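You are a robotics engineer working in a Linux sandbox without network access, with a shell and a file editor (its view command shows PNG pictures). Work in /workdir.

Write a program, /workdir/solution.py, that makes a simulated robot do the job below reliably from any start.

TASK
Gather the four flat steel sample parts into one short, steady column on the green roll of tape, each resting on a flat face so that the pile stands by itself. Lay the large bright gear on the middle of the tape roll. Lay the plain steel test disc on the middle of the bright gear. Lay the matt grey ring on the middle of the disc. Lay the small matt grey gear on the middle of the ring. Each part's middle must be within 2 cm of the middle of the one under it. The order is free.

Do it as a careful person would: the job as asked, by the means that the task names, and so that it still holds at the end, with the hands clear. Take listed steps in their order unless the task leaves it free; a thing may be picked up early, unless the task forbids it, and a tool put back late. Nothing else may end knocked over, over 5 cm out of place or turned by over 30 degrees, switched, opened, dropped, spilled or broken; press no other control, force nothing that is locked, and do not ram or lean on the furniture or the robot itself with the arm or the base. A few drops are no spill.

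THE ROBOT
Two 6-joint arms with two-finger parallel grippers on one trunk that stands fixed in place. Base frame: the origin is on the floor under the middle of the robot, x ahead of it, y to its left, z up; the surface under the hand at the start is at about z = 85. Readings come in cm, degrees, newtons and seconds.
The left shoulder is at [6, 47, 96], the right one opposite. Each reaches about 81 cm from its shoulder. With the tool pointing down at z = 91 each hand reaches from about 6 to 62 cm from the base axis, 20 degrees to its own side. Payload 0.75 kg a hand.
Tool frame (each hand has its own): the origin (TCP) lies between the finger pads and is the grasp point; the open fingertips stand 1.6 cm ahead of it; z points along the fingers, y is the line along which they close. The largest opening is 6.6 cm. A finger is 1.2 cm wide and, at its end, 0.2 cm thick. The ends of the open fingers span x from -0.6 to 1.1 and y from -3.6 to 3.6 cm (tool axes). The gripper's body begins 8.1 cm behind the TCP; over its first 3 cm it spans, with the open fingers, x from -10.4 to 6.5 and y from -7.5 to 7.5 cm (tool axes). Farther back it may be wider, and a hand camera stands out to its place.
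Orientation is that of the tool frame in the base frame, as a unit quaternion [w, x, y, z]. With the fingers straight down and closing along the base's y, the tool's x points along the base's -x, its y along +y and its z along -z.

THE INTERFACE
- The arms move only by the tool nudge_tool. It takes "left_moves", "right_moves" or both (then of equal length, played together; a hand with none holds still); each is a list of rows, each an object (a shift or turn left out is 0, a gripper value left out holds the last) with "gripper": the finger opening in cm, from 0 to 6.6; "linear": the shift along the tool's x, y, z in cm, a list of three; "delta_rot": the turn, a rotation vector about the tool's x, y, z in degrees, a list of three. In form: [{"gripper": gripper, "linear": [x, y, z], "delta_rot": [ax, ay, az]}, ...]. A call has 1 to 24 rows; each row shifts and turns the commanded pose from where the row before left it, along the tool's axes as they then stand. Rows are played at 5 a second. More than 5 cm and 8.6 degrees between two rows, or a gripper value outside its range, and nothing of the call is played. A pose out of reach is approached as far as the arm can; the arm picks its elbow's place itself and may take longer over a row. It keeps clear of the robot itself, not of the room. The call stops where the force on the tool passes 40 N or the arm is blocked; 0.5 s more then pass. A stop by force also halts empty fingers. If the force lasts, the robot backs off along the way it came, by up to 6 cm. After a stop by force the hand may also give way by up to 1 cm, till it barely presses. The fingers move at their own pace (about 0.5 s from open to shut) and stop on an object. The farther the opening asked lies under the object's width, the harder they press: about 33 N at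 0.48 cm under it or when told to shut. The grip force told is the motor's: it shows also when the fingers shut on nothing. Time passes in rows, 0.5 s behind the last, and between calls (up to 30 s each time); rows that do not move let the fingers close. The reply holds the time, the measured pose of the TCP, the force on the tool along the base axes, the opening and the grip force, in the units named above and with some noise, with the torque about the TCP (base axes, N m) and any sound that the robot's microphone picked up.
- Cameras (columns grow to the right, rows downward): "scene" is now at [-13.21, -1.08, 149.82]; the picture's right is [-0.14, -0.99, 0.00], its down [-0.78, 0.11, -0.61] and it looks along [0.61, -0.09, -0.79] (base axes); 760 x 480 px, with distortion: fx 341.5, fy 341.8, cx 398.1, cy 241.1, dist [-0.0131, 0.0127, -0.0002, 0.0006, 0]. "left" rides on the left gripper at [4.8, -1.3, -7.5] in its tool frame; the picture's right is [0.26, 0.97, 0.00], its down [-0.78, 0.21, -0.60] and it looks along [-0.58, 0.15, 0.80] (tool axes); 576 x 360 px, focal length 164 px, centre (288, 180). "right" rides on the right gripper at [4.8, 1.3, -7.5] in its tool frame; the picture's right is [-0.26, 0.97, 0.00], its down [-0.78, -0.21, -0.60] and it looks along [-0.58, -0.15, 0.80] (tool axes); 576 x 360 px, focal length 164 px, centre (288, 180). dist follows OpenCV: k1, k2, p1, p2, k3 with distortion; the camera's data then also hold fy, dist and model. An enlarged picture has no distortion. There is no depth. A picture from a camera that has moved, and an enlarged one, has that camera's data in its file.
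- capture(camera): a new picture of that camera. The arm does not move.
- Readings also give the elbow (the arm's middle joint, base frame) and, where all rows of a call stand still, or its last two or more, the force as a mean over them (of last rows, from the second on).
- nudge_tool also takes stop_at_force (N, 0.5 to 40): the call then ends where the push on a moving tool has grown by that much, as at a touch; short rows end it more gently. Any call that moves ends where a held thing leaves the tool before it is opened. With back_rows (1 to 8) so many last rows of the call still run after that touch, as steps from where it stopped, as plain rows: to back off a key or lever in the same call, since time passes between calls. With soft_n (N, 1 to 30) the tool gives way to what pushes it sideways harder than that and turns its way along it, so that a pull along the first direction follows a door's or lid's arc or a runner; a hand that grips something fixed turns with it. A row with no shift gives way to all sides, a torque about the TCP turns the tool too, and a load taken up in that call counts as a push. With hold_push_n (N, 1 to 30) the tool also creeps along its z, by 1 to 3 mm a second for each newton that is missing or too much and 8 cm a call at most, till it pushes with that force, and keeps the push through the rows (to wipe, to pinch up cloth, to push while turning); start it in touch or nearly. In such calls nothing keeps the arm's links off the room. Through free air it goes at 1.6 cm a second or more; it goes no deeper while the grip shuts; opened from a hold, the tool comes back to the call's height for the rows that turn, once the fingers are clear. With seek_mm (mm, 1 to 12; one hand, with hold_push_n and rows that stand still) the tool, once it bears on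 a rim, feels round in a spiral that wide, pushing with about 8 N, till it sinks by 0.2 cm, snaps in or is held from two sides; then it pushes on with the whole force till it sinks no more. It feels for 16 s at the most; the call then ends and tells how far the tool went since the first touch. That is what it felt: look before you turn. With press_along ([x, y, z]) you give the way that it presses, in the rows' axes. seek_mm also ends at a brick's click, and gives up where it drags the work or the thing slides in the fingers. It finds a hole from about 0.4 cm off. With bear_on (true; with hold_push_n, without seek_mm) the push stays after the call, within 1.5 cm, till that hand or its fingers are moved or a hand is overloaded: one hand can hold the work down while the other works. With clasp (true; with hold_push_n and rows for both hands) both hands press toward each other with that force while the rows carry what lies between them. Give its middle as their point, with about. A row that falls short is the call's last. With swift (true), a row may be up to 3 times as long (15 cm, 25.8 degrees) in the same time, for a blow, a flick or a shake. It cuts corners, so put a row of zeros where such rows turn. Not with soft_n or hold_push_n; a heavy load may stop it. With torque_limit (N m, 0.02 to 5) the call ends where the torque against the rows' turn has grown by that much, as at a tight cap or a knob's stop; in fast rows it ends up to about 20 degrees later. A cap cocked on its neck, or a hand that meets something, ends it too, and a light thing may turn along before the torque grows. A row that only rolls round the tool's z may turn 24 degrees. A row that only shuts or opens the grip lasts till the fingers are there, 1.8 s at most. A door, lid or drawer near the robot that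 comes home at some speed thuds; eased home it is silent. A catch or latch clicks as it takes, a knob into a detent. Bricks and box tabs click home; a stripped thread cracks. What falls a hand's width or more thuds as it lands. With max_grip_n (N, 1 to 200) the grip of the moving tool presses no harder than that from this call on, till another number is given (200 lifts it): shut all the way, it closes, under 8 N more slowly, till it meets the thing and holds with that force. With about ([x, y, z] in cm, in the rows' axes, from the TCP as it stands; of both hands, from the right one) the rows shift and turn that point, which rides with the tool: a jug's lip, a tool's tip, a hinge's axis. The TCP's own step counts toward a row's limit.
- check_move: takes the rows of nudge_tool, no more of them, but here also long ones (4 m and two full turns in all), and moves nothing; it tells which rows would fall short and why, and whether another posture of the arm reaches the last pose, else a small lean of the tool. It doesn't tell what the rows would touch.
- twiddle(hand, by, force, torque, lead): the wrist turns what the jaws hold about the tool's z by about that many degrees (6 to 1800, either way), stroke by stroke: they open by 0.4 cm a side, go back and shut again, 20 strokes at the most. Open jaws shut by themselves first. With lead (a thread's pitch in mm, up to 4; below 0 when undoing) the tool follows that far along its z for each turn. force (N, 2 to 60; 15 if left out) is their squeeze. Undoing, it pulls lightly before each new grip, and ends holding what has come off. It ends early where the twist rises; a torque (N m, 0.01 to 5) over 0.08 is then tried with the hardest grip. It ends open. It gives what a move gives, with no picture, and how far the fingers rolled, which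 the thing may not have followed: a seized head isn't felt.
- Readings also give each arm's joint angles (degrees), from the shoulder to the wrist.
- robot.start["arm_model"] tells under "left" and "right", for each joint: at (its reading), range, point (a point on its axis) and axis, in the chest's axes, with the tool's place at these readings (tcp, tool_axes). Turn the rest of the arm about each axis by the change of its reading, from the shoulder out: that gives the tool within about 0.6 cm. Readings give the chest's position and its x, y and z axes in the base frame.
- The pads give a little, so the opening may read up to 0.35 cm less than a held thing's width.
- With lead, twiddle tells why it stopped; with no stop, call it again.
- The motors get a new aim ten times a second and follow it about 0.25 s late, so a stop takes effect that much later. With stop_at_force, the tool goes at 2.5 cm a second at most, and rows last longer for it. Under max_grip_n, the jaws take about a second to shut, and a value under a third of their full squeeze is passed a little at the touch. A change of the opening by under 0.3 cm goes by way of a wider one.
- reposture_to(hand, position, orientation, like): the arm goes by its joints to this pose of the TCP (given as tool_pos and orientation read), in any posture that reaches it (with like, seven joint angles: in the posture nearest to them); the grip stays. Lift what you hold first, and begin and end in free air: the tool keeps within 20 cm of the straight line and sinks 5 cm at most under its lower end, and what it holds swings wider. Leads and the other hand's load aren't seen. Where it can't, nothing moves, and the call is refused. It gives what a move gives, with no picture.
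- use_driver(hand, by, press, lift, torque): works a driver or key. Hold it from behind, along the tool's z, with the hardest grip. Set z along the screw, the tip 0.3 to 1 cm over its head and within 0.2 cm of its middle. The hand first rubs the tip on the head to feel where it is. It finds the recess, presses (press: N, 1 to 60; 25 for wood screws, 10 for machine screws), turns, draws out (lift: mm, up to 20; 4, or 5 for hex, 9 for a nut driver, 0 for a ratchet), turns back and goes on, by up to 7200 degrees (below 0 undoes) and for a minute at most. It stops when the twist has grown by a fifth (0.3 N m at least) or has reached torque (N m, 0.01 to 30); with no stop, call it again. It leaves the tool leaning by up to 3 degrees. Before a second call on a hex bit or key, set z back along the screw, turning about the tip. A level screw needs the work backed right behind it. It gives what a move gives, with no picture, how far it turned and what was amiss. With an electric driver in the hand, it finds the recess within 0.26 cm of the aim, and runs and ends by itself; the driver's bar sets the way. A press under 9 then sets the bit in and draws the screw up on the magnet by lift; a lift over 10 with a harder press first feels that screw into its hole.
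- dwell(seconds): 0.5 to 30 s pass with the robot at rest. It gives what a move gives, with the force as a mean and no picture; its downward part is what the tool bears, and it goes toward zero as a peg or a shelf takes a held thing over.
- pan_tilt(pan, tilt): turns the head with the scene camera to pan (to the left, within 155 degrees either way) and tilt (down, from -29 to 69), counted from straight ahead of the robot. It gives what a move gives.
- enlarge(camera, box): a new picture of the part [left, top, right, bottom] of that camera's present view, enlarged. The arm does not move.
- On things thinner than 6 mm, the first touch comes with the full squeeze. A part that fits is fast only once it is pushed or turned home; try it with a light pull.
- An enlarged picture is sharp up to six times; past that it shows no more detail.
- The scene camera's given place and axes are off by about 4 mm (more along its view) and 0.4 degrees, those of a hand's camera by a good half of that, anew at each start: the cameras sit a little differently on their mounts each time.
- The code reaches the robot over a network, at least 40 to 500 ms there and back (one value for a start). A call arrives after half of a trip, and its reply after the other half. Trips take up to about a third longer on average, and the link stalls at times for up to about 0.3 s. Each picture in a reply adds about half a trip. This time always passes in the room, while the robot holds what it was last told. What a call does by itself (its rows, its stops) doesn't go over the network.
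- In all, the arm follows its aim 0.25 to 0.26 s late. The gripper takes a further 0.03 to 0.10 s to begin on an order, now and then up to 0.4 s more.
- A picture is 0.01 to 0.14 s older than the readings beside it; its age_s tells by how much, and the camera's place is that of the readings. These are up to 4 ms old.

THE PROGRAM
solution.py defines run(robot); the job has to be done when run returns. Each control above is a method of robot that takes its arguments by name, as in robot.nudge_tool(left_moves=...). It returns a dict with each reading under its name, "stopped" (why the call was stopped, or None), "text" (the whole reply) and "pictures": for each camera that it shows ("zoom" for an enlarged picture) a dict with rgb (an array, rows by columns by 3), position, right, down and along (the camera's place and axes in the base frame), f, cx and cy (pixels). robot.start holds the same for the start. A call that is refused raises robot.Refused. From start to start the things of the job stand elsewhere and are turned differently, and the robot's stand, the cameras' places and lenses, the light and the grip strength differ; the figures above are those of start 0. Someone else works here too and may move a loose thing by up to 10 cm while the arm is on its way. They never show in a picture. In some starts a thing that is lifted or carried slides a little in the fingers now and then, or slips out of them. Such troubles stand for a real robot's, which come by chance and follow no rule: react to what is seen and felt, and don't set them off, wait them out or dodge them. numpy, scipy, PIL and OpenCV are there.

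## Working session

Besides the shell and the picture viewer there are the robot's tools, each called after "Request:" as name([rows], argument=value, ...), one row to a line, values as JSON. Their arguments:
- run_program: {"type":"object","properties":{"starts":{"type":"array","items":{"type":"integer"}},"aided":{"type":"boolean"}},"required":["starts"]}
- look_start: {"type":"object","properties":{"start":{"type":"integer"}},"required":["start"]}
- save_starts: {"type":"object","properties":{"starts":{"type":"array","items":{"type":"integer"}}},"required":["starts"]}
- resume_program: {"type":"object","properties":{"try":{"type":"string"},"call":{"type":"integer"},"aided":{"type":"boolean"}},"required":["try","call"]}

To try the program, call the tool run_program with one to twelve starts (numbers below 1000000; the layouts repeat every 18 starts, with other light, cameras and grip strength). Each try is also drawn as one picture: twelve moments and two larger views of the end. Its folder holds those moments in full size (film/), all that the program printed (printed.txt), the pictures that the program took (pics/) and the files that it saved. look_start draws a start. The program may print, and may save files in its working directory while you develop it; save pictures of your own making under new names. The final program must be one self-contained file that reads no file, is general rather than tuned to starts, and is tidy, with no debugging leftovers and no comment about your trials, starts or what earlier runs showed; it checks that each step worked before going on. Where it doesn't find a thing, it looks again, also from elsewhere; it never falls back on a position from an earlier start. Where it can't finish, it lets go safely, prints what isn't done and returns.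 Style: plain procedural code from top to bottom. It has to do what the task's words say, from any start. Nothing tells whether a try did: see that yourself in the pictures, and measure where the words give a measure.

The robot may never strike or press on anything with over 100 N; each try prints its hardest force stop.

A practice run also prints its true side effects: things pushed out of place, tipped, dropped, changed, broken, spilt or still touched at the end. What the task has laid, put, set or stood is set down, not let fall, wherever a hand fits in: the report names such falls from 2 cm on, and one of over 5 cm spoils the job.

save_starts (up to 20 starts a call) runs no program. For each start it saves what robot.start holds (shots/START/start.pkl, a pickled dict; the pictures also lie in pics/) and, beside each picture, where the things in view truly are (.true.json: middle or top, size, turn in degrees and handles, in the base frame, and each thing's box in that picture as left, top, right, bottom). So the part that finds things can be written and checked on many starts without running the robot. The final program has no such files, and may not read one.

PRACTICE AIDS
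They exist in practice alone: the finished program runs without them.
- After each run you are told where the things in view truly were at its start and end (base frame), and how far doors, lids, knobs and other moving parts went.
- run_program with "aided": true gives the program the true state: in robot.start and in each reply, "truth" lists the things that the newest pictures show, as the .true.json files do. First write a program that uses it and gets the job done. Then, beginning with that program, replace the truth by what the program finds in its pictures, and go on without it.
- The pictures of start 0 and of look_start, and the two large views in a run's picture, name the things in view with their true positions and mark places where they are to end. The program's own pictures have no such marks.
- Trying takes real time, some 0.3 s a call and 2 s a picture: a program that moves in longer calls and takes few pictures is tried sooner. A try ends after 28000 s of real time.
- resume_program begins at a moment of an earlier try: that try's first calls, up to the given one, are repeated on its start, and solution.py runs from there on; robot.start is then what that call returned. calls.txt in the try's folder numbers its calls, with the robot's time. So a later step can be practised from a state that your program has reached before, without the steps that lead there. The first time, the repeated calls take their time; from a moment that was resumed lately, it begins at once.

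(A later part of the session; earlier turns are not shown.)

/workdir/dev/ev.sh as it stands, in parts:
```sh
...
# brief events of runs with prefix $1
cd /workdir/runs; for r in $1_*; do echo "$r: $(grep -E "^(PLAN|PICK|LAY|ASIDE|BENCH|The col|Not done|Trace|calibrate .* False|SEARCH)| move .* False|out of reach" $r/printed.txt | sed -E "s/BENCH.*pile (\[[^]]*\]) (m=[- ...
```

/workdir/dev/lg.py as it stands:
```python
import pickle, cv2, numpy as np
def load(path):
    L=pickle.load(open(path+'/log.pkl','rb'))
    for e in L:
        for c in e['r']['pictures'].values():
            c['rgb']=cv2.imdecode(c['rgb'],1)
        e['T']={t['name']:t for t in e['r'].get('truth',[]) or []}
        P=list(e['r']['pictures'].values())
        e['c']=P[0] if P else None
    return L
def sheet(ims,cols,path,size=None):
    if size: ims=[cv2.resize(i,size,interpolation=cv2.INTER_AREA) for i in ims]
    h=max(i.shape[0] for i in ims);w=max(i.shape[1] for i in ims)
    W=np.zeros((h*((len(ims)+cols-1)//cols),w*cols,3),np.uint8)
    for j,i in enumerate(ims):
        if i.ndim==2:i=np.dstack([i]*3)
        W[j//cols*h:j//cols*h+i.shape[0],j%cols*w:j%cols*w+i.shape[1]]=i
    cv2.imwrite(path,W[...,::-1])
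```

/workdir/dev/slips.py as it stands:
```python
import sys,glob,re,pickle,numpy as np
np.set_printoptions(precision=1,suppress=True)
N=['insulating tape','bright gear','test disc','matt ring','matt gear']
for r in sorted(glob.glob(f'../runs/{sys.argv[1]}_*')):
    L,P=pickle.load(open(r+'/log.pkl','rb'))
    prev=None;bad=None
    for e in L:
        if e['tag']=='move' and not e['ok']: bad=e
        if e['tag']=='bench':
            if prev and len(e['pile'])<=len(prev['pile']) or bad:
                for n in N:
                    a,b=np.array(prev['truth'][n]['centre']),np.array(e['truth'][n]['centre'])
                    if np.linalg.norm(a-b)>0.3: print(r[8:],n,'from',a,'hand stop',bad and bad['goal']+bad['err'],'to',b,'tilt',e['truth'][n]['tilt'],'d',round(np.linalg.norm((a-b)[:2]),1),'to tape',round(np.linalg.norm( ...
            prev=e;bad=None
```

Request:
run_program(starts=[18,19,20,21,22,23,24,25,26,27], aided=true)

```text
start 18: the program ran to its end; ended at 82 s after 65 calls; force stops 0; side effects: none; picture: runs/007_start18/film.png
truly, at the start (base frame, cm): bright gear middle [48.7, -24.6, 85.5], turned 124.0 degrees; insulating tape middle [45.0, -6.0, 85.9], turned -90.0 degrees; test disc middle [37.4, -10.8, 85.2], turned -55.0 degrees; matt ring middle [30.7, 22.4, 85.6], turned -148.0 degrees; matt gear middle [32.0, 14.8, 85.5], turned 25.0 degrees; finished parts tray middle [56.3, 11.0, 86.1], turned -90.0 degrees; rubber stamp middle [58.0, -80.0, 88.9], turned -82.0 degrees; reject tray middle [58.0, -65.0, 86.5], turned -90.0 degrees; job card pad middle [57.0, -91.0, 85.4], turned -93.0 degrees; raw parts tray middle [56.5, 40.0, 86.1], turned -90.0 degrees; nut middle [55.0, -16.0, 85.4], turned -90.0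 degrees; top tool cabinet drawer middle [41.3, -73.0, 63.8], slid to 0.0 (shut 0.0, open 37.5); steel shaft middle [54.6, -108.6, 89.5], turned -90.0 degrees
truly, at the end (base frame, cm): bright gear middle [41.5, -8.1, 86.4], turned -113.0 degrees; insulating tape middle [45.3, -5.4, 85.9], turned -94.0 degrees; test disc middle [37.4, -10.8, 85.2], turned -55.0 degrees; matt ring middle [30.7, 22.4, 85.6], turned -148.0 degrees; matt gear middle [32.0, 14.8, 85.5], turned 25.0 degrees; raw parts tray middle [56.5, 40.0, 86.1], turned -90.0 degrees; test disc tray middle [58.5, -41.0, 85.9], turned -90.0 degrees; nail brush middle [55.0, 62.0, 86.7], turned -10.0 degrees; reject tray middle [58.0, -65.0, 86.5], turned -90.0 degrees; nut middle [55.0, -16.0, 85.4], turned -90.0 degrees; pressure knob middle [55.5, 80.0, 99.3], turned to 240.0 degrees (shut 0.0, open 320.0); stop button middle [78.4, -41.5, 92.5], slid to -0.0 (shut 0.0, open 0.4); zero count button middle [78.4, -48.5, 92.5], slid to -0.0 (shut 0.0, open 0.4); finished parts tray middle [56.3, 11.0, 86.1], turned -90.0 degrees; start button middle [78.4, -34.5, 92.5], slid to -0.0 (shut 0.0, open 0.4); cell lamp switch middle [78.2, -55.5, 92.7], turned to 90.0 degrees (shut 0.0, open 90.0)
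truly, parts that move: top tool cabinet drawer slides from 0 (shut) to 375 (open) mm: 0 at the start, 0 to 0 on the way, 0 at the end; pressure knob turns from 0 (shut) to 320 (open) degrees: 240 at the start, 240 to 240 on the way, 240 at the end; stop button slides from 0 (shut) to 4 (open) mm: -0 at the start, -0 to -0 on the way, -0 at the end; zero count button slides from 0 (shut) to 4 (open) mm: -0 at the start, -0 to -0 on the way, -0 at the end; start button slides from 0 (shut) to 4 (open) mm: -0 at the start, -0 to -0 on the way, -0 at the end; cell lamp switch turns from 0 (shut) to 90 (open) degrees: 90 at the start, 90 to 90 on the way, 90 at the end; main switch turns from 0 (shut) to 90 (open) degrees: 90 at the start, 90 to 90 on the way, 90 at the end; time dial turns from 0 (shut) to 135 (open) degrees: 45 at the start, 45 to 45 on the way, 45 at the end
, (2, [37.3, -10.9], 0.94)] 
      TRUE it[45.3, -5.4, 85.9]/0 bg[41.5, -8.1, 86.4]/147 td[37.4, -10.8, 85.2]/0 mr[30.7, 22.4, 85.6]/0 mg[32.0, 14.8, 85.5]/0
BENCH #65 tape [45.16 -5.68 86.9 ] pile [] m=0.24 top [0. 0. 0.] edge 25.0 [(4, [32.0, 14.6], 0.74, 70), (3, [30.7, 22.2], 0.79), (2, [37.1, -11.0], 0.93)] 
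      TRUE it[45.3, -5.4, 85.9]/0 bg[41.5, -8.1, 86.4]/147 td[37.4, -10.8, 85.2]/0 mr[30.7, 22.4, 85.6]/0 mg[32.0, 14.8, 85.5]/0
Not done: ['bright gear', 'test disc', 'matt ring', 'matt gear']
----------------------------------------------------------------------------------------------------------------------------------------------------------------------------------------------------------------------------------------------------------------------------------------------------------------------------------------------------------------------------------------------------------------------------------------------------------------------------------------------------------------------------------------------------------------------------------------------------------------------------------------------------------------------------------------------------------------------------------------------------------------------------------------------------------------------------------------------------------------------------------------------------------------------------------------------------------------------------------------------------------------------------------------------------------------------------------------------------------------------------------------------------------------------------------------------------------------------------------------------------------------------------------------------------------------------------------------------------------------------------------------------------------------------------------------------------------------------------------------------------------------------------------------------------------------------------------------------------------------------------------------------------------------------------------------------------------------------------------------------------------------------------------------------------------------------------------------------------------------------------------------------------------------------------------------------------------------------------------------------------------------------------------------------------------------------

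start 19: the program ran to its end; ended at 114 s after 71 calls; force stops 0; side effects: none; picture: runs/007_start19/film.png
truly, at the start (base frame, cm): bright gear middle [42.9, -25.2, 85.5], turned -27.0 degrees; insulating tape middle [45.0, -1.0, 85.9], turned -90.0 degrees; test disc middle [44.9, -11.0, 85.2], turned -111.0 degrees; matt ring middle [43.2, 19.7, 85.6], turned 90.0 degrees; matt gear middle [31.0, 5.1, 85.5], turned -118.0 degrees; nut middle [55.0, -11.0, 85.4], turned -90.0 degrees; finished parts tray middle [56.3, 16.0, 86.1], turned -90.0 degrees; test disc tray middle [58.5, -36.0, 85.9], turned -90.0 degrees; raw parts tray middle [56.5, 45.0, 86.1], turned -90.0 degrees
truly, at the end (base frame, cm): bright gear middle [45.1, -1.0, 87.4], turned -8.0 degrees; insulating tape middle [45.0, -1.0, 85.9], turned -90.0 degrees; test disc middle [45.1, -6.0, 86.2], turned -107.0 degrees; matt ring middle [43.2, 19.7, 85.6], turned 90.0 degrees; matt gear middle [31.0, 5.1, 85.5], turned -118.0 degrees; raw parts tray middle [56.5, 45.0, 86.1], turned -90.0 degrees; test disc tray middle [58.5, -36.0, 85.9], turned -90.0 degrees; reject tray middle [58.0, -60.0, 86.5], turned -90.0 degrees; nail brush middle [55.0, 67.0, 86.7], turned -10.0 degrees; finished parts tray middle [56.3, 16.0, 86.1], turned -90.0 degrees; rubber stamp middle [58.0, -75.0, 88.9], turned -82.0 degrees; zero count button middle [78.3, -43.5, 92.5], slid to -0.0 (shut 0.0, open 0.4); cell lamp switch middle [78.2, -50.5, 92.7], turned to 90.0 degrees (shut 0.0, open 90.0); nut middle [55.0, -11.0, 85.4], turned -90.0 degrees; stop button middle [78.3, -36.5, 92.5], slid to -0.0 (shut 0.0, open 0.4); reset button middle [78.3, -57.5, 92.5], slid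 to -0.0 (shut 0.0, open 0.4)
truly, parts that move: zero count button slides from 0 (shut) to 4 (open) mm: -0 at the start, -0 to -0 on the way, -0 at the end; cell lamp switch turns from 0 (shut) to 90 (open) degrees: 90 at the start, 90 to 90 on the way, 90 at the end; stop button slides from 0 (shut) to 4 (open) mm: -0 at the start, -0 to -0 on the way, -0 at the end; reset button slides from 0 (shut) to 4 (open) mm: -0 at the start, -0 to -0 on the way, -0 at the end; start button slides from 0 (shut) to 4 (open) mm: -0 at the start, -0 to -0 on the way, -0 at the end; main switch turns from 0 (shut) to 90 (open) degrees: 90 at the start, 90 to 90 on the way, 90 at the end; time dial turns from 0 (shut) to 135 (open) degrees: 45 at the start, 45 to 45 on the way, 45 at the end
 ] edge 25.5 [(4, [30.8, 5.3], 0.72, 63), (3, [43.0, 20.0], 0.9)] 
      TRUE it[45.0, -1.0, 85.9]/0 bg[45.1, -1.0, 87.4]/0 td[45.1, -6.0, 86.2]/28 mr[43.2, 19.7, 85.6]/0 mg[31.0, 5.1, 85.5]/0
BENCH #71 tape [45.03 -0.76 86.9 ] pile [1] m=0.55 top [ 0.07 -0.01  1.  ] edge 25.5 [(4, [30.9, 5.3], 0.74, 60), (3, [43.1, 20.0], 0.92)] 
      TRUE it[45.0, -1.0, 85.9]/0 bg[45.1, -1.0, 87.4]/0 td[45.1, -6.0, 86.2]/28 mr[43.2, 19.7, 85.6]/0 mg[31.0, 5.1, 85.5]/0
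Not done: ['test disc', 'matt ring', 'matt gear']
----------------------------------------------------------------------------------------------------------------------------------------------------------------------------------------------------------------------------------------------------------------------------------------------------------------------------------------------------------------------------------------------------------------------------------------------------------------------------------------------------------------------------------------------------------------------------------------------------------------------------------------------------------------------------------------------------------------------------------------------------------------------------------------------------------------------------------------------------------------------------------------------------------------------------------------------------------------------------------------------------------------------------------------------------------------------------------------------------------------------------------------------------------------------------------------------------------------------------------------------------------------------------------------------------------------------------------------------------------------------------------------------------------------------------------------------------------------------------------------------------------------------------------------------------------------------------------------------------------------------------------------------------------------------------------------------------------------------------------------------------------------------------------------------------------------------------------------------------------------------------------------------------------------------------------------------------------------------------------------------------------------------------------------------------------------------

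start 20: the program ran to its end; ended at 219 s after 157 calls; force stops 0; side effects: none; picture: runs/007_start20/film.png
truly, at the start (base frame, cm): bright gear middle [27.3, -27.6, 85.5], turned -174.0 degrees; insulating tape middle [45.0, -6.0, 85.9], turned -90.0 degrees; test disc middle [42.2, -21.1, 85.2], turned 172.0 degrees; matt ring middle [36.9, 18.2, 85.6], turned 61.0 degrees; matt gear middle [33.5, -13.7, 85.5], turned 171.0 degrees; finished parts tray middle [56.3, 11.0, 86.1], turned -90.0 degrees; nut middle [55.0, -16.0, 85.4], turned -90.0 degrees; test disc tray middle [58.5, -41.0, 85.9], turned -90.0 degrees
truly, at the end (base frame, cm): bright gear middle [45.1, -5.9, 87.4], turned -158.0 degrees; insulating tape middle [45.0, -6.0, 85.9], turned -90.0 degrees; test disc middle [45.0, -6.0, 88.1], turned 179.0 degrees; matt ring middle [44.6, -5.7, 89.0], turned 57.0 degrees; matt gear middle [44.9, -5.7, 90.1], turned 158.0 degrees; raw parts tray middle [56.5, 40.0, 86.1], turned -90.0 degrees; test disc tray middle [58.5, -41.0, 85.9], turned -90.0 degrees; nail brush middle [55.0, 62.0, 86.7], turned -10.0 degrees; reject tray middle [58.0, -65.0, 86.5], turned -90.0 degrees; nut middle [55.0, -16.0, 85.4], turned -90.0 degrees; pressure knob middle [55.5, 80.0, 99.3], turned to 240.0 degrees (shut 0.0, open 320.0); stop button middle [78.3, -41.5, 92.5], slid to -0.0 (shut 0.0, open 0.4); zero count button middle [78.3, -48.5, 92.5], slid to -0.0 (shut 0.0, open 0.4); finished parts tray middle [56.3, 11.0, 86.1], turned -90.0 degrees; start button middle [78.3, -34.5, 92.5], slid to -0.0 (shut 0.0, open 0.4); cell lamp switch middle [78.2, -55.5, 92.7], turned to 90.0 degrees (shut 0.0, open 90.0)
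truly, parts that move: pressure knob turns from 0 (shut) to 320 (open) degrees: 240 at the start, 240 to 240 on the way, 240 at the end; stop button slides from 0 (shut) to 4 (open) mm: -0 at the start, -0 to -0 on the way, -0 at the end; zero count button slides from 0 (shut) to 4 (open) mm: -0 at the start, -0 to -0 on the way, -0 at the end; start button slides from 0 (shut) to 4 (open) mm: -0 at the start, -0 to -0 on the way, -0 at the end; cell lamp switch turns from 0 (shut) to 90 (open) degrees: 90 at the start, 90 to 90 on the way, 90 at the end; main switch turns from 0 (shut) to 90 (open) degrees: 90 at the start, 90 to 90 on the way, 90 at the end; reset button slides from 0 (shut) to 4 (open) mm: -0 at the start, -0 to -0 on the way, -0 at the end; time dial turns from 0 (shut) to 135 (open) degrees: 45 at the start, 45 to 45 on the way, 45 at the end
.9, 87.4]/0 td[45.0, -6.0, 88.1]/0 mr[44.6, -5.7, 89.0]/0 mg[44.8, -5.7, 90.1]/0
LAY True
  #150 t=211.0 right w=6.58 g=0.0 F=[7.6, 7.1, 2.3] []
  #151 move right True to [ 40.   -44.17  99.  ] err [ 0.07 -0.17 -0.1 ] rot [1.1 0.1 0.4] elbow 124 w=6.58
BENCH #157 tape [43.97 -6.22 86.9 ] pile [1, 2, 3, 4] m=0.41 top [-0.14  0.34  3.7 ] edge 24.5 [] 
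      TRUE it[45.0, -6.0, 85.9]/0 bg[45.1, -5.9, 87.4]/0 td[45.0, -6.0, 88.1]/0 mr[44.6, -5.7, 89.0]/0 mg[44.9, -5.7, 90.1]/0
The column stands on the tape.
----------------------------------------------------------------------------------------------------------------------------------------------------------------------------------------------------------------------------------------------------------------------------------------------------------------------------------------------------------------------------------------------------------------------------------------------------------------------------------------------------------------------------------------------------------------------------------------------------------------------------------------------------------------------------------------------------------------------------------------------------------------------------------------------------------------------------------------------------------------------------------------------------------------------------------------------------------------------------------------------------------------------------------------------------------------------------------------------------------------------------------------------------------------------------------------------------------------------------------------------------------------------------------------------------------------------------------------------------------------------------------------------------------------------------------------------------------------------------------------------------------------------------------------------------------------------------------------------------------------------------------------------------------------------------------------------------------------------------------------------------------------------------------------------------------------------------------------------------------------------------------------------------------------------------------------------------------------------------------------------------------------------------------------------------------------------

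start 21: the program ran to its end; ended at 267 s after 169 calls; force stops 0; side effects: none; picture: runs/007_start21/film.png
truly, at the start (base frame, cm): bright gear middle [39.9, -22.2, 85.5], turned 10.0 degrees; insulating tape middle [50.0, -1.0, 85.9], turned -90.0 degrees; test disc middle [44.5, -15.2, 85.2], turned 52.0 degrees; matt ring middle [36.4, 19.2, 85.6], turned 146.0 degrees; matt gear middle [42.1, 4.5, 85.5], turned 83.0 degrees; finished parts tray middle [61.3, 16.0, 86.1], turned -90.0 degrees; nut middle [60.0, -11.0, 85.4], turned -90.0 degrees; test disc tray middle [63.5, -36.0, 85.9], turned -90.0 degrees
truly, at the end (base frame, cm): bright gear middle [50.0, -1.1, 87.4], turned 25.0 degrees; insulating tape middle [50.1, -1.0, 85.9], turned -90.0 degrees; test disc middle [50.0, -1.1, 88.1], turned 58.0 degrees; matt ring middle [49.5, -1.0, 89.0], turned 106.0 degrees; matt gear middle [49.7, -1.0, 90.1], turned 84.0 degrees; raw parts tray middle [61.5, 45.0, 86.1], turned -90.0 degrees; test disc tray middle [63.5, -36.0, 85.9], turned -90.0 degrees; reject tray middle [63.0, -60.0, 86.5], turned -90.0 degrees; nail brush middle [60.0, 67.0, 86.7], turned -10.0 degrees; finished parts tray middle [61.3, 16.0, 86.1], turned -90.0 degrees; rubber stamp middle [63.0, -75.0, 88.9], turned -82.0 degrees; nut middle [60.0, -11.0, 85.4], turned -90.0 degrees; zero count button middle [83.3, -43.5, 92.5], slid to -0.0 (shut 0.0, open 0.4); cell lamp switch middle [83.2, -50.5, 92.7], turned to 90.0 degrees (shut 0.0, open 90.0); stop button middle [83.3, -36.5, 92.5], slid to -0.0 (shut 0.0, open 0.4)
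truly, parts that move: zero count button slides from 0 (shut) to 4 (open) mm: -0 at the start, -0 to -0 on the way, -0 at the end; cell lamp switch turns from 0 (shut) to 90 (open) degrees: 90 at the start, 90 to 90 on the way, 90 at the end; start button slides from 0 (shut) to 4 (open) mm: -0 at the start, -0 to -0 on the way, -0 at the end; stop button slides from 0 (shut) to 4 (open) mm: -0 at the start, -0 to -0 on the way, -0 at the end
87.4]/0 td[50.0, -1.1, 88.1]/0 mr[49.5, -1.0, 89.0]/180 mg[49.7, -1.0, 90.1]/1
LAY True
  #162 t=257.2 left w=6.55 g=0.1 F=[3.3, -3.6, -0.6] []
  #163 move left True to [40.   44.18 99.  ] err [ 0.25 -0.13  0.35] rot [-0.4 -0.5 -0.1] elbow 123 w=6.55
BENCH #169 tape [50.11 -0.29 86.9 ] pile [1, 2, 3, 4] m=0.46 top [-0.4  -0.07  3.7 ] edge 30.5 [] 
      TRUE it[50.1, -1.0, 85.9]/0 bg[50.0, -1.1, 87.4]/0 td[50.0, -1.1, 88.1]/0 mr[49.5, -1.0, 89.0]/180 mg[49.7, -1.0, 90.1]/0
The column stands on the tape.
---------------------------------------------------------------------------------------------------------------------------------------------------------------------------------------------------------------------------------------------------------------------------------------------------------------------------------------------------------------------------------------------------------------------------------------------------------------------------------------------------------------------------------------------------------------------------------------------------------------------------------------------------------------------------------------------------------------------------------------------------------------------------------------------------------------------------------------------------------------------------------------------------------------------------------------------------------------------------------------------------------------------------------------------------------------------------------------------------------------------------------------------------------------------------------------------------------------------------------------------------------------------------------------------------------------------------------------------------------------------------------------------------------------------------------------------------------------------------------------------------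-------------------------------------------------------------------------------------------------------------------------------------------------------------------------------------------------------------------------------------------------------------------------------------------------------------------------------------------------------------------------------------------------------------------------------------------------------------------------------------------------------------------------------------------------------------------

start 22: the program ran to its end; ended at 224 s after 169 calls; force stops 0; side effects: none; picture: runs/007_start22/film.png
truly, at the start (base frame, cm): bright gear middle [28.8, -15.1, 85.5], turned 175.0 degrees; insulating tape middle [45.0, -1.0, 85.9], turned -90.0 degrees; test disc middle [28.7, 1.0, 85.2], turned 169.0 degrees; matt ring middle [43.4, 20.9, 85.6], turned 141.0 degrees; matt gear middle [37.5, 6.3, 85.5], turned 165.0 degrees; nut middle [55.0, -11.0, 85.4], turned -90.0 degrees; finished parts tray middle [56.3, 16.0, 86.1], turned -90.0 degrees
truly, at the end (base frame, cm): bright gear middle [45.3, -1.1, 87.4], turned 161.0 degrees; insulating tape middle [45.0, -1.0, 85.9], turned -90.0 degrees; test disc middle [45.0, -1.2, 88.1], turned 137.0 degrees; matt ring middle [44.9, -1.1, 89.0], turned -123.0 degrees; matt gear middle [44.9, -1.2, 90.1], turned 167.0 degrees; raw parts tray middle [56.5, 45.0, 86.1], turned -90.0 degrees; test disc tray middle [58.5, -36.0, 85.9], turned -90.0 degrees; reject tray middle [58.0, -60.0, 86.5], turned -90.0 degrees; nail brush middle [55.0, 67.0, 86.7], turned -10.0 degrees; finished parts tray middle [56.3, 16.0, 86.1], turned -90.0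 degrees; rubber stamp middle [58.0, -75.0, 88.9], turned -82.0 degrees; zero count button middle [78.4, -43.5, 92.5], slid to -0.0 (shut 0.0, open 0.4); nut middle [55.0, -11.0, 85.4], turned -90.0 degrees; cell lamp switch middle [78.2, -50.5, 92.7], turned to 90.0 degrees (shut 0.0, open 90.0); stop button middle [78.4, -36.5, 92.5], slid to -0.0 (shut 0.0, open 0.4); reset button middle [78.4, -57.5, 92.5], slid to -0.0 (shut 0.0, open 0.4)
truly, parts that move: pressure knob turns from 0 (shut) to 320 (open) degrees: 240 at the start, 240 to 240 on the way, 240 at the end; zero count button slides from 0 (shut) to 4 (open) mm: -0 at the start, -0 to -0 on the way, -0 at the end; cell lamp switch turns from 0 (shut) to 90 (open) degrees: 90 at the start, 90 to 90 on the way, 90 at the end; stop button slides from 0 (shut) to 4 (open) mm: -0 at the start, -0 to -0 on the way, -0 at the end; reset button slides from 0 (shut) to 4 (open) mm: -0 at the start, -0 to -0 on the way, -0 at the end; start button slides from 0 (shut) to 4 (open) mm: -0 at the start, -0 to -0 on the way, -0 at the end; top tool cabinet drawer slides from 0 (shut) to 375 (open) mm: 0 at the start, 0 to 0 on the way, 0 at the end
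, 87.4]/0 td[45.0, -1.2, 88.1]/0 mr[44.9, -1.1, 89.0]/180 mg[44.9, -1.2, 90.1]/0
LAY True
  #162 t=215.7 left w=6.54 g=0.0 F=[10.2, -12.7, 1.6] []
  #163 move left True to [40.   44.18 99.  ] err [0.17 0.03 0.4 ] rot [-0.4 -0.4 -0.3] elbow 122 w=6.54
BENCH #169 tape [44.92 -1.01 86.9 ] pile [1, 2, 3, 4] m=0.54 top [-0.1  -0.17  3.7 ] edge 25.0 [] 
      TRUE it[45.0, -1.0, 85.9]/0 bg[45.3, -1.1, 87.4]/0 td[45.0, -1.2, 88.1]/0 mr[44.9, -1.1, 89.0]/180 mg[44.9, -1.2, 90.1]/0
The column stands on the tape.
-------------------------------------------------------------------------------------------------------------------------------------------------------------------------------------------------------------------------------------------------------------------------------------------------------------------------------------------------------------------------------------------------------------------------------------------------------------------------------------------------------------------------------------------------------------------------------------------------------------------------------------------------------------------------------------------------------------------------------------------------------------------------------------------------------------------------------------------------------------------------------------------------------------------------------------------------------------------------------------------------------------------------------------------------------------------------------------------------------------------------------------------------------------------------------------------------------------------------------------------------------------------------------------------------------------------------------------------------------------------------------------------------------------------------------------------------------------------------------------------------------------------------------------------------------------------------------------------------------------------------------------------------------------------------------------------------------------------------------------------------------------------------------------------------------------------------------------------------------------------------------------------------------------------------------------------------------------------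---------------------------------------------------------------------------------------------------

start 23: the program ran to its end; ended at 204 s after 139 calls; force stops 0; side effects: none; picture: runs/007_start23/film.png
truly, at the start (base frame, cm): bright gear middle [38.8, -21.3, 85.5], turned 123.0 degrees; insulating tape middle [45.0, -1.0, 85.9], turned -90.0 degrees; test disc middle [29.8, -2.6, 85.2], turned -87.0 degrees; matt ring middle [34.8, 23.0, 85.6], turned 150.0 degrees; matt gear middle [27.1, 11.9, 85.5], turned 129.0 degrees; finished parts tray middle [56.3, 16.0, 86.1], turned -90.0 degrees; nut middle [55.0, -11.0, 85.4], turned -90.0 degrees; raw parts tray middle [56.5, 45.0, 86.1], turned -90.0 degrees; test disc tray middle [58.5, -36.0, 85.9], turned -90.0 degrees
truly, at the end (base frame, cm): bright gear middle [45.0, -1.2, 87.4], turned 129.0 degrees; insulating tape middle [45.0, -1.1, 85.9], turned -90.0 degrees; test disc middle [45.1, -0.9, 88.1], turned -99.0 degrees; matt ring middle [44.8, -1.0, 89.0], turned -77.0 degrees; matt gear middle [44.9, -1.1, 90.1], turned 137.0 degrees; raw parts tray middle [56.5, 45.0, 86.1], turned -90.0 degrees; test disc tray middle [58.5, -36.0, 85.9], turned -90.0 degrees; reject tray middle [58.0, -60.0, 86.5], turned -90.0 degrees; nail brush middle [55.0, 67.0, 86.7], turned -10.0 degrees; finished parts tray middle [56.3, 16.0, 86.1], turned -90.0 degrees; rubber stamp middle [58.0, -75.0, 88.9], turned -82.0 degrees; zero count button middle [78.3, -43.5, 92.5], slid to -0.0 (shut 0.0, open 0.4); nut middle [55.0, -11.0, 85.4], turned -90.0 degrees; cell lamp switch middle [78.2, -50.5, 92.7], turned to 90.0 degrees (shut 0.0, open 90.0); stop button middle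 [78.3, -36.5, 92.5], slid to -0.0 (shut 0.0, open 0.4); reset button middle [78.3, -57.5, 92.5], slid to -0.0 (shut 0.0, open 0.4)
truly, parts that move: zero count button slides from 0 (shut) to 4 (open) mm: -0 at the start, -0 to -0 on the way, -0 at the end; cell lamp switch turns from 0 (shut) to 90 (open) degrees: 90 at the start, 90 to 90 on the way, 90 at the end; stop button slides from 0 (shut) to 4 (open) mm: -0 at the start, -0 to -0 on the way, -0 at the end; start button slides from 0 (shut) to 4 (open) mm: -0 at the start, -0 to -0 on the way, -0 at the end; reset button slides from 0 (shut) to 4 (open) mm: -0 at the start, -0 to -0 on the way, -0 at the end; top tool cabinet drawer slides from 0 (shut) to 375 (open) mm: 0 at the start, 0 to 0 on the way, 0 at the end
.2, 87.4]/0 td[45.1, -0.9, 88.1]/0 mr[44.8, -1.0, 89.0]/180 mg[44.9, -1.2, 90.1]/0
LAY True
  #132 t=194.6 left w=6.61 g=0.1 F=[4.4, -6.2, 2.1] []
  #133 move left True to [40.   44.19 99.  ] err [0.06 0.05 0.05] rot [-0.3  0.   0. ] elbow 123 w=6.61
BENCH #139 tape [44.94 -0.82 86.9 ] pile [1, 2, 3, 4] m=0.50 top [-0.16 -0.07  3.7 ] edge 25.5 [] 
      TRUE it[45.0, -1.1, 85.9]/0 bg[45.0, -1.2, 87.4]/0 td[45.1, -0.9, 88.1]/0 mr[44.8, -1.0, 89.0]/180 mg[44.9, -1.1, 90.1]/0
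The column stands on the tape.
----------------------------------------------------------------------------------------------------------------------------------------------------------------------------------------------------------------------------------------------------------------------------------------------------------------------------------------------------------------------------------------------------------------------------------------------------------------------------------------------------------------------------------------------------------------------------------------------------------------------------------------------------------------------------------------------------------------------------------------------------------------------------------------------------------------------------------------------------------------------------------------------------------------------------------------------------------------------------------------------------------------------------------------------------------------------------------------------------------------------------------------------------------------------------------------------------------------------------------------------------------------------------------------------------------------------------------------------------------------------------------------------------------------------------------------------------------------------------------------------------------------------------------------------------------------------------------------------------------------------------------------------------------------------------------------------------------------------------------------------------------------------------------------------------------------------------------------------------------------------------------------------------------------------------------------------------------------------------------------------------------------------------------------------------------------------

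start 24: the program ran to its end; ended at 379 s after 249 calls; force stops 0; side effects: none; picture: runs/007_start24/film.png
truly, at the start (base frame, cm): bright gear middle [40.6, -31.4, 85.5], turned -102.0 degrees; insulating tape middle [45.0, -6.0, 85.9], turned -90.0 degrees; test disc middle [35.2, -21.6, 85.2], turned -68.0 degrees; matt ring middle [46.1, 1.8, 85.6], turned 63.0 degrees; matt gear middle [34.6, -1.8, 85.5], turned 148.0 degrees; finished parts tray middle [56.3, 11.0, 86.1], turned -90.0 degrees; test disc tray middle [58.5, -41.0, 85.9], turned -90.0 degrees; nut middle [55.0, -16.0, 85.4], turned -90.0 degrees; start button middle [78.4, -34.5, 92.5], slid to -0.0 (shut 0.0, open 0.4); reject tray middle [58.0, -65.0, 86.5], turned -90.0 degrees; stop button middle [78.4, -41.5, 92.5], slid to -0.0 (shut 0.0, open 0.4); zero count button middle [78.4, -48.5, 92.5], slid to -0.0 (shut 0.0, open 0.4); raw parts tray middle [56.5, 40.0, 86.1], turned -90.0 degrees
truly, at the end (base frame, cm): bright gear middle [45.2, -6.1, 87.4], turned -70.0 degrees; insulating tape middle [45.1, -6.0, 85.9], turned -90.0 degrees; test disc middle [45.2, -6.1, 88.1], turned -61.0 degrees; matt ring middle [45.2, -6.0, 89.0], turned -112.0 degrees; matt gear middle [45.2, -6.0, 90.1], turned -35.0 degrees; raw parts tray middle [56.5, 40.0, 86.1], turned -90.0 degrees; test disc tray middle [58.5, -41.0, 85.9], turned -90.0 degrees; nail brush middle [55.0, 62.0, 86.7], turned -10.0 degrees; reject tray middle [58.0, -65.0, 86.5], turned -90.0 degrees; nut middle [55.0, -16.0, 85.4], turned -90.0 degrees; stop button middle [78.4, -41.5, 92.5], slid to -0.0 (shut 0.0, open 0.4); zero count button middle [78.4, -48.5, 92.5], slid to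 -0.0 (shut 0.0, open 0.4); finished parts tray middle [56.3, 11.0, 86.1], turned -90.0 degrees; start button middle [78.4, -34.5, 92.5], slid to -0.0 (shut 0.0, open 0.4); cell lamp switch middle [78.2, -55.5, 92.7], turned to 90.0 degrees (shut 0.0, open 90.0); rubber stamp middle [58.0, -80.0, 88.9], turned -82.0 degrees
truly, parts that move: start button slides from 0 (shut) to 4 (open) mm: -0 at the start, -0 to -0 on the way, -0 at the end; stop button slides from 0 (shut) to 4 (open) mm: -0 at the start, -0 to -0 on the way, -0 at the end; zero count button slides from 0 (shut) to 4 (open) mm: -0 at the start, -0 to -0 on the way, -0 at the end; cell lamp switch turns from 0 (shut) to 90 (open) degrees: 90 at the start, 90 to 90 on the way, 90 at the end; main switch turns from 0 (shut) to 90 (open) degrees: 90 at the start, 90 to 90 on the way, 90 at the end; reset button slides from 0 (shut) to 4 (open) mm: -0 at the start, -0 to -0 on the way, -0 at the end; time dial turns from 0 (shut) to 135 (open) degrees: 45 at the start, 45 to 45 on the way, 45 at the end
.1, 87.4]/0 td[45.2, -6.1, 88.1]/0 mr[45.2, -6.0, 89.0]/180 mg[45.2, -5.9, 90.2]/180
LAY True
  #242 t=369.8 left w=6.6 g=0.1 F=[3.2, -3.3, -0.5] []
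  #243 move left True to [40.   44.18 99.  ] err [0.2  0.06 0.28] rot [-0.3 -0.2  0.3] elbow 123 w=6.6
BENCH #249 tape [44.73 -6.09 86.9 ] pile [1, 2, 3, 4] m=0.44 top [0.07 0.08 3.7 ] edge 25.0 [] 
      TRUE it[45.1, -6.0, 85.9]/0 bg[45.2, -6.1, 87.4]/0 td[45.2, -6.1, 88.1]/0 mr[45.2, -6.0, 89.0]/180 mg[45.2, -6.0, 90.1]/180
The column stands on the tape.
----------------------------------------------------------------------------------------------------------------------------------------------------------------------------------------------------------------------------------------------------------------------------------------------------------------------------------------------------------------------------------------------------------------------------------------------------------------------------------------------------------------------------------------------------------------------------------------------------------------------------------------------------------------------------------------------------------------------------------------------------------------------------------------------------------------------------------------------------------------------------------------------------------------------------------------------------------------------------------------------------------------------------------------------------------------------------------------------------------------------------------------------------------------------------------------------------------------------------------------------------------------------------------------------------------------------------------------------------------------------------------------------------------------------------------------------------------------------------------------------------------------------------------------------------------------------------------------------------------------------------------------------------------------------------------------------------------------------------------------------------------------------------------------------------------------------------------------------------------------------------------------------------------------------------------------------------------------------------------------------------------------------------------------------------------------------

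start 25: the program ran to its end; ended at 48 s after 41 calls; force stops 0; side effects: none; picture: runs/007_start25/film.png
truly, at the start (base frame, cm): bright gear middle [36.0, -22.8, 85.5], turned -168.0 degrees; insulating tape middle [50.0, -1.0, 85.9], turned -90.0 degrees; test disc middle [49.0, -13.3, 85.2], turned -61.0 degrees; matt ring middle [49.6, 23.5, 85.6], turned -90.0 degrees; matt gear middle [38.7, 6.9, 85.5], turned -176.0 degrees; nut middle [60.0, -11.0, 85.4], turned -90.0 degrees; finished parts tray middle [61.3, 16.0, 86.1], turned -90.0 degrees; test disc tray middle [63.5, -36.0, 85.9], turned -90.0 degrees
truly, at the end (base frame, cm): bright gear middle [48.5, -5.3, 86.4], turned -176.0 degrees; insulating tape middle [50.0, -0.9, 85.9], turned -90.0 degrees; test disc middle [49.0, -13.3, 85.2], turned -61.0 degrees; matt ring middle [49.6, 23.5, 85.6], turned -90.0 degrees; matt gear middle [38.7, 6.9, 85.5], turned -176.0 degrees; raw parts tray middle [61.5, 45.0, 86.1], turned -90.0 degrees; test disc tray middle [63.5, -36.0, 85.9], turned -90.0 degrees; reject tray middle [63.0, -60.0, 86.5], turned -90.0 degrees; nail brush middle [60.0, 67.0, 86.7], turned -10.0 degrees; finished parts tray middle [61.3, 16.0, 86.1], turned -90.0 degrees; rubber stamp middle [63.0, -75.0, 88.9], turned -82.0 degrees; nut middle [60.0, -11.0, 85.4], turned -90.0 degrees; zero count button middle [83.4, -43.5, 92.5], slid to -0.0 (shut 0.0, open 0.4); cell lamp switch middle [83.2, -50.5, 92.7], turned to 90.0 degrees (shut 0.0, open 90.0); top tool cabinet drawer middle [46.3, -68.0, 63.8], slid to 0.0 (shut 0.0, open 37.5); stop button middle [83.4, -36.5, 92.5], slid to -0.0 (shut 0.0, open 0.4)
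truly, parts that move: zero count button slides from 0 (shut) to 4 (open) mm: -0 at the start, -0 to -0 on the way, -0 at the end; cell lamp switch turns from 0 (shut) to 90 (open) degrees: 90 at the start, 90 to 90 on the way, 90 at the end; top tool cabinet drawer slides from 0 (shut) to 375 (open) mm: 0 at the start, 0 to 0 on the way, 0 at the end; stop button slides from 0 (shut) to 4 (open) mm: -0 at the start, -0 to -0 on the way, -0 at the end; start button slides from 0 (shut) to 4 (open) mm: -0 at the start, -0 to -0 on the way, -0 at the end
0.87), (2, [49.3, -13.3], 0.85)] 
      TRUE it[50.0, -0.9, 85.9]/0 bg[48.5, -5.3, 86.4]/33 td[49.0, -13.3, 85.2]/0 mr[49.6, 23.5, 85.6]/0 mg[38.7, 6.9, 85.5]/0
BENCH #41 tape [50.74 -0.77 86.9 ] pile [] m=0.31 top [0. 0. 0.] edge 31.0 [(4, [39.2, 7.1], 0.74, 58), (3, [50.1, 23.9], 0.89), (2, [49.6, -13.2], 0.85)] 
      TRUE it[50.0, -0.9, 85.9]/0 bg[48.5, -5.3, 86.4]/33 td[49.0, -13.3, 85.2]/0 mr[49.6, 23.5, 85.6]/0 mg[38.7, 6.9, 85.5]/0
Not done: ['bright gear', 'test disc', 'matt ring', 'matt gear']
-----------------------------------------------------------------------------------------------------------------------------------------------------------------------------------------------------------------------------------------------------------------------------------------------------------------------------------------------------------------------------------------------------------------------------------------------------------------------------------------------------------------------------------------------------------------------------------------------------------------------------------------------------------------------------------------------------------------------------------------------------------------------------------------------------------------------------------------------------------------------------------------------------------------------------------------------------------------------------------------------------------------------------------------------------------------------------------------------------------------------------------------------------------------------------------------------------------------------------------------------------------------------------------------------------------------------------------------------------------------------------------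-----------------------------------------------------------------------------------------------------------------------------------------------------------------------------------------------------------------------------------------------------------------------------------------------------------------------------------------------------------------------------------------------------------------------------------------------------------------------------------------------------------------------------------------------------------------------------------------------------------------------------------------------------------------------------------

start 26: the program ran to its end; ended at 137 s after 105 calls; force stops 0; side effects: none; picture: runs/007_start26/film.png
truly, at the start (base frame, cm): bright gear middle [36.8, -30.2, 85.5], turned 179.0 degrees; insulating tape middle [45.0, -1.0, 85.9], turned -90.0 degrees; test disc middle [34.7, -2.7, 85.2], turned 3.0 degrees; matt ring middle [28.9, 6.0, 85.6], turned -93.0 degrees; matt gear middle [31.5, 16.1, 85.5], turned -179.0 degrees; nut middle [55.0, -11.0, 85.4], turned -90.0 degrees; finished parts tray middle [56.3, 16.0, 86.1], turned -90.0 degrees; test disc tray middle [58.5, -36.0, 85.9], turned -90.0 degrees
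truly, at the end (base frame, cm): bright gear middle [45.2, -0.8, 87.4], turned -154.0 degrees; insulating tape middle [45.1, -1.0, 85.9], turned -90.0 degrees; test disc middle [40.5, 0.8, 86.2], turned -1.0 degrees; matt ring middle [28.9, 6.0, 85.6], turned -93.0 degrees; matt gear middle [31.5, 16.1, 85.5], turned -179.0 degrees; raw parts tray middle [56.5, 45.0, 86.1], turned -90.0 degrees; test disc tray middle [58.5, -36.0, 85.9], turned -90.0 degrees; reject tray middle [58.0, -60.0, 86.5], turned -90.0 degrees; nail brush middle [55.0, 67.0, 86.7], turned -10.0 degrees; finished parts tray middle [56.3, 16.0, 86.1], turned -90.0 degrees; rubber stamp middle [58.0, -75.0, 88.9], turned -82.0 degrees; nut middle [55.0, -11.0, 85.4], turned -90.0 degrees; zero count button middle [78.4, -43.5, 92.5], slid to -0.0 (shut 0.0, open 0.4); cell lamp switch middle [78.2, -50.5, 92.7], turned to 90.0 degrees (shut 0.0, open 90.0); stop button middle [78.4, -36.5, 92.5], slid to -0.0 (shut 0.0, open 0.4); reset button middle [78.4, -57.5, 92.5], slid to -0.0 (shut 0.0, open 0.4)
truly, parts that move: pressure knob turns from 0 (shut) to 320 (open) degrees: 240 at the start, 240 to 240 on the way, 240 at the end; zero count button slides from 0 (shut) to 4 (open) mm: -0 at the start, -0 to -0 on the way, -0 at the end; cell lamp switch turns from 0 (shut) to 90 (open) degrees: 90 at the start, 90 to 90 on the way, 90 at the end; stop button slides from 0 (shut) to 4 (open) mm: -0 at the start, -0 to -0 on the way, -0 at the end; reset button slides from 0 (shut) to 4 (open) mm: -0 at the start, -0 to -0 on the way, -0 at the end; start button slides from 0 (shut) to 4 (open) mm: -0 at the start, -0 to -0 on the way, -0 at the end; top tool cabinet drawer slides from 0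 (shut) to 375 (open) mm: 0 at the start, 0 to 0 on the way, 0 at the end
1.  ] edge 25.5 [(4, [31.4, 16.6], 0.66, 73), (3, [28.8, 6.5], 0.82)] 
      TRUE it[45.1, -1.0, 85.9]/0 bg[45.2, -0.8, 87.4]/0 td[40.5, 0.8, 86.2]/28 mr[28.9, 6.0, 85.6]/0 mg[31.5, 16.1, 85.5]/0
BENCH #105 tape [44.68 -0.73 86.9 ] pile [1] m=0.68 top [0.07 0.28 1.  ] edge 25.0 [(4, [31.2, 16.4], 0.74, 71), (3, [28.5, 6.3], 0.84)] 
      TRUE it[45.1, -1.0, 85.9]/0 bg[45.2, -0.8, 87.4]/0 td[40.5, 0.8, 86.2]/28 mr[28.9, 6.0, 85.6]/0 mg[31.5, 16.1, 85.5]/0
Not done: ['test disc', 'matt ring', 'matt gear']
-----------------------------------------------------------------------------------------------------------------------------------------------------------------------------------------------------------------------------------------------------------------------------------------------------------------------------------------------------------------------------------------------------------------------------------------------------------------------------------------------------------------------------------------------------------------------------------------------------------------------------------------------------------------------------------------------------------------------------------------------------------------------------------------------------------------------------------------------------------------------------------------------------------------------------------------------------------------------------------------------------------------------------------------------------------------------------------------------------------------------------------------------------------------------------------------------------------------------------------------------------------------------------------------------------------------------------------------------------------------------------------------------------------------------------------------------------------------------------------------------------------------------------------------------------------------------------------------------------------------------------------------------------------------------------------------------------------------------------------------------------------------------------------------------------------------------------------------------------------------------------------------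-----------------------------------------------------------------------------------------------------------------------------------------------------------------------------

start 27: the program ran to its end; ended at 319 s after 214 calls; force stops 0; side effects: none; picture: runs/007_start27/film.png
truly, at the start (base frame, cm): bright gear middle [43.7, -26.9, 85.5], turned -10.0 degrees; insulating tape middle [50.0, -1.0, 85.9], turned -90.0 degrees; test disc middle [33.1, 0.3, 85.2], turned 89.0 degrees; matt ring middle [37.9, 14.9, 85.6], turned -180.0 degrees; matt gear middle [40.2, 4.1, 85.5], turned 138.0 degrees; finished parts tray middle [61.3, 16.0, 86.1], turned -90.0 degrees; nut middle [60.0, -11.0, 85.4], turned -90.0 degrees
truly, at the end (base frame, cm): bright gear middle [50.0, -1.1, 87.4], turned 11.0 degrees; insulating tape middle [50.1, -1.0, 85.9], turned -90.0 degrees; test disc middle [50.1, -1.0, 88.1], turned 72.0 degrees; matt ring middle [50.1, -1.0, 89.0], turned 178.0 degrees; matt gear middle [50.4, -1.1, 90.1], turned 128.0 degrees; raw parts tray middle [61.5, 45.0, 86.1], turned -90.0 degrees; test disc tray middle [63.5, -36.0, 85.9], turned -90.0 degrees; reject tray middle [63.0, -60.0, 86.5], turned -90.0 degrees; nail brush middle [60.0, 67.0, 86.7], turned -10.0 degrees; finished parts tray middle [61.3, 16.0, 86.1], turned -90.0 degrees; rubber stamp middle [63.0, -75.0, 88.9], turned -82.0 degrees; nut middle [60.0, -11.0, 85.4], turned -90.0 degrees; zero count button middle [83.3, -43.5, 92.5], slid to -0.0 (shut 0.0, open 0.4); cell lamp switch middle [83.2, -50.5, 92.7], turned to 90.0 degrees (shut 0.0, open 90.0); top tool cabinet drawer middle [46.3, -68.0, 63.8], slid to 0.0 (shut 0.0, open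 37.5); stop button middle [83.3, -36.5, 92.5], slid to -0.0 (shut 0.0, open 0.4)
truly, parts that move: zero count button slides from 0 (shut) to 4 (open) mm: -0 at the start, -0 to -0 on the way, -0 at the end; cell lamp switch turns from 0 (shut) to 90 (open) degrees: 90 at the start, 90 to 90 on the way, 90 at the end; top tool cabinet drawer slides from 0 (shut) to 375 (open) mm: 0 at the start, 0 to 0 on the way, 0 at the end; stop button slides from 0 (shut) to 4 (open) mm: -0 at the start, -0 to -0 on the way, -0 at the end; start button slides from 0 (shut) to 4 (open) mm: -0 at the start, -0 to -0 on the way, -0 at the end; main switch turns from 0 (shut) to 90 (open) degrees: 90 at the start, 90 to 90 on the way, 90 at the end; time dial turns from 0 (shut) to 135 (open) degrees: 45 at the start, 45 to 45 on the way, 45 at the end
99 move right True to [ 40.   -44.17  99.  ] err [ 0.03 -0.12  0.75] rot [ 0.2 -0.9  0. ] elbow 123 w=6.61
BENCH none it[50.1, -1.0, 85.9]/0 bg[50.0, -1.1, 87.4]/0 td[50.1, -1.0, 88.1]/0 mr[50.1, -1.0, 89.0]/0 mg[50.4, -1.1, 90.1]/0
BENCH none it[50.1, -1.0, 85.9]/0 bg[50.0, -1.1, 87.4]/0 td[50.1, -1.0, 88.1]/0 mr[50.1, -1.0, 89.0]/0 mg[50.4, -1.1, 90.1]/0
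BENCH none it[50.1, -1.0, 85.9]/0 bg[50.0, -1.1, 87.4]/0 td[50.1, -1.0, 88.1]/0 mr[50.1, -1.0, 89.0]/0 mg[50.4, -1.1, 90.1]/0
Not done: ['matt gear']
----------------------------------------------------------------------------------------------------------------------------------------------------------------------------------------------------------------------------------------------------------------------------------------------------------------------------------------------------------------------------------------------------------------------------------------------------------------------------------------------------------------------------------------------------------------------------------------------------------------------------------------------------------------------------------------------------------------------------------------------------------------------------------------------------------------------------------------------------------------------------------------------------------------------------------------------------------------------------------------------------------------------------------------------------------------------------------------------------------------------------------------------------------------------------------------------------------------------------------------------------------------------------------------------------------------------------------------------------------------------------------------------------------------------------------------------------------------------------------------------------------------------------------------------------------------------------------------------------------------------------------------------------------------------------------------------------------------------------------------------------------------------------------------------------------------------------------------------------------------------------------------------------------------------------------------------------------------------------------------------------------------------------------------------------------------------
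```

```bash
cd /workdir/dev; python3 slips.py 007 | sed 's/007_start//; s/hand stop None/dev/; s/from \[[^]]*\]//'; grep -c "ASIDE" ../runs/007_*/printed.txt | tr '\n' ' ' | sed 's#../runs/007_start##g; s#/printed.txt##g'; python3 -c "
from lg import *
import glob
ims=[]
for s in (18,19,25,26,27,24):
    fs=sorted(glob.glob(f'../runs/007_start{s}/pics/*_zoom.png'))
    ims.append(cv2.imread(fs[-1 if s!=27 else -8])[...,::-1])
sheet(ims,3,'/workdir/pics/a.png',size=(570,360))
"
```

```text
18 bright gear  dev to [ 45.4 -12.1  85.5] tilt 180 d 12.9 to tape 6.1
18 insulating tape  dev to [45.3 -5.4 85.9] tilt 0 d 0.7 to tape 0.0
18 bright gear  dev to [41.5 -8.1 86.4] tilt 147 d 5.6 to tape 4.7
19 test disc  dev to [45.1 -6.  86.2] tilt 28 d 5.0 to tape 5.0
20 bright gear  dev to [41.4 -9.7 85.5] tilt 0 d 22.8 to tape 5.2
21 test disc  dev to [46.5 -4.7 85.2] tilt 0 d 10.7 to tape 5.2
21 matt ring  dev to [46.4  8.2 85.6] tilt 180 d 14.9 to tape 9.9
22 bright gear  dev to [45.2 -1.  87.4] tilt 0 d 2.7 to tape 0.2
22 test disc  dev to [40.1  0.3 85.2] tilt 0 d 11.4 to tape 5.1
22 matt ring  dev to [45.   5.2 85.6] tilt 180 d 15.8 to tape 6.2
23 bright gear  dev to [ 41.  -15.8  85.5] tilt 0 d 5.9 to tape 15.3
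23 matt ring  dev to [40.   6.4 85.6] tilt 180 d 17.4 to tape 9.0
24 matt ring  dev to [46.   1.4 85.6] tilt 180 d 0.4 to tape 7.5
24 matt ring  dev to [46.3  1.5 85.6] tilt 0 d 0.3 to tape 7.6
24 matt ring  dev to [46.7  1.6 85.6] tilt 180 d 0.4 to tape 7.8
24 matt ring  hand stop [45.  -4.6 91.5] to [46.1  1.9 85.6] tilt 180 d 0.9 to tape 8.0
24 matt gear  dev to [39.1 -2.4 85.5] tilt 180 d 4.5 to tape 7.0
25 bright gear  dev to [48.5 -5.3 86.4] tilt 33 d 21.5 to tape 4.6
26 test disc  dev to [29.8 -0.3 85.2] tilt 0 d 5.5 to tape 15.2
26 test disc  hand stop [35.  -1.  88.7] to [29.7 -0.7 85.2] tilt 0 d 0.4 to tape 15.3
26 test disc  dev to [40.5  0.8 86.2] tilt 28 d 10.9 to tape 4.9
27 bright gear  dev to [ 49.8 -27.2  85.5] tilt 0 d 6.1 to tape 26.2
27 test disc  dev to [43.2  0.4 85.2] tilt 180 d 10.1 to tape 6.9
27 test disc  dev to [42.8  0.2 85.2] tilt 180 d 0.5 to tape 7.4
27 test disc  dev to [43.7  0.1 85.2] tilt 0 d 0.9 to tape 6.5
18:0 19:0 20:0 21:0 22:0 23:0 24:0 25:0 26:0 27:0 
```

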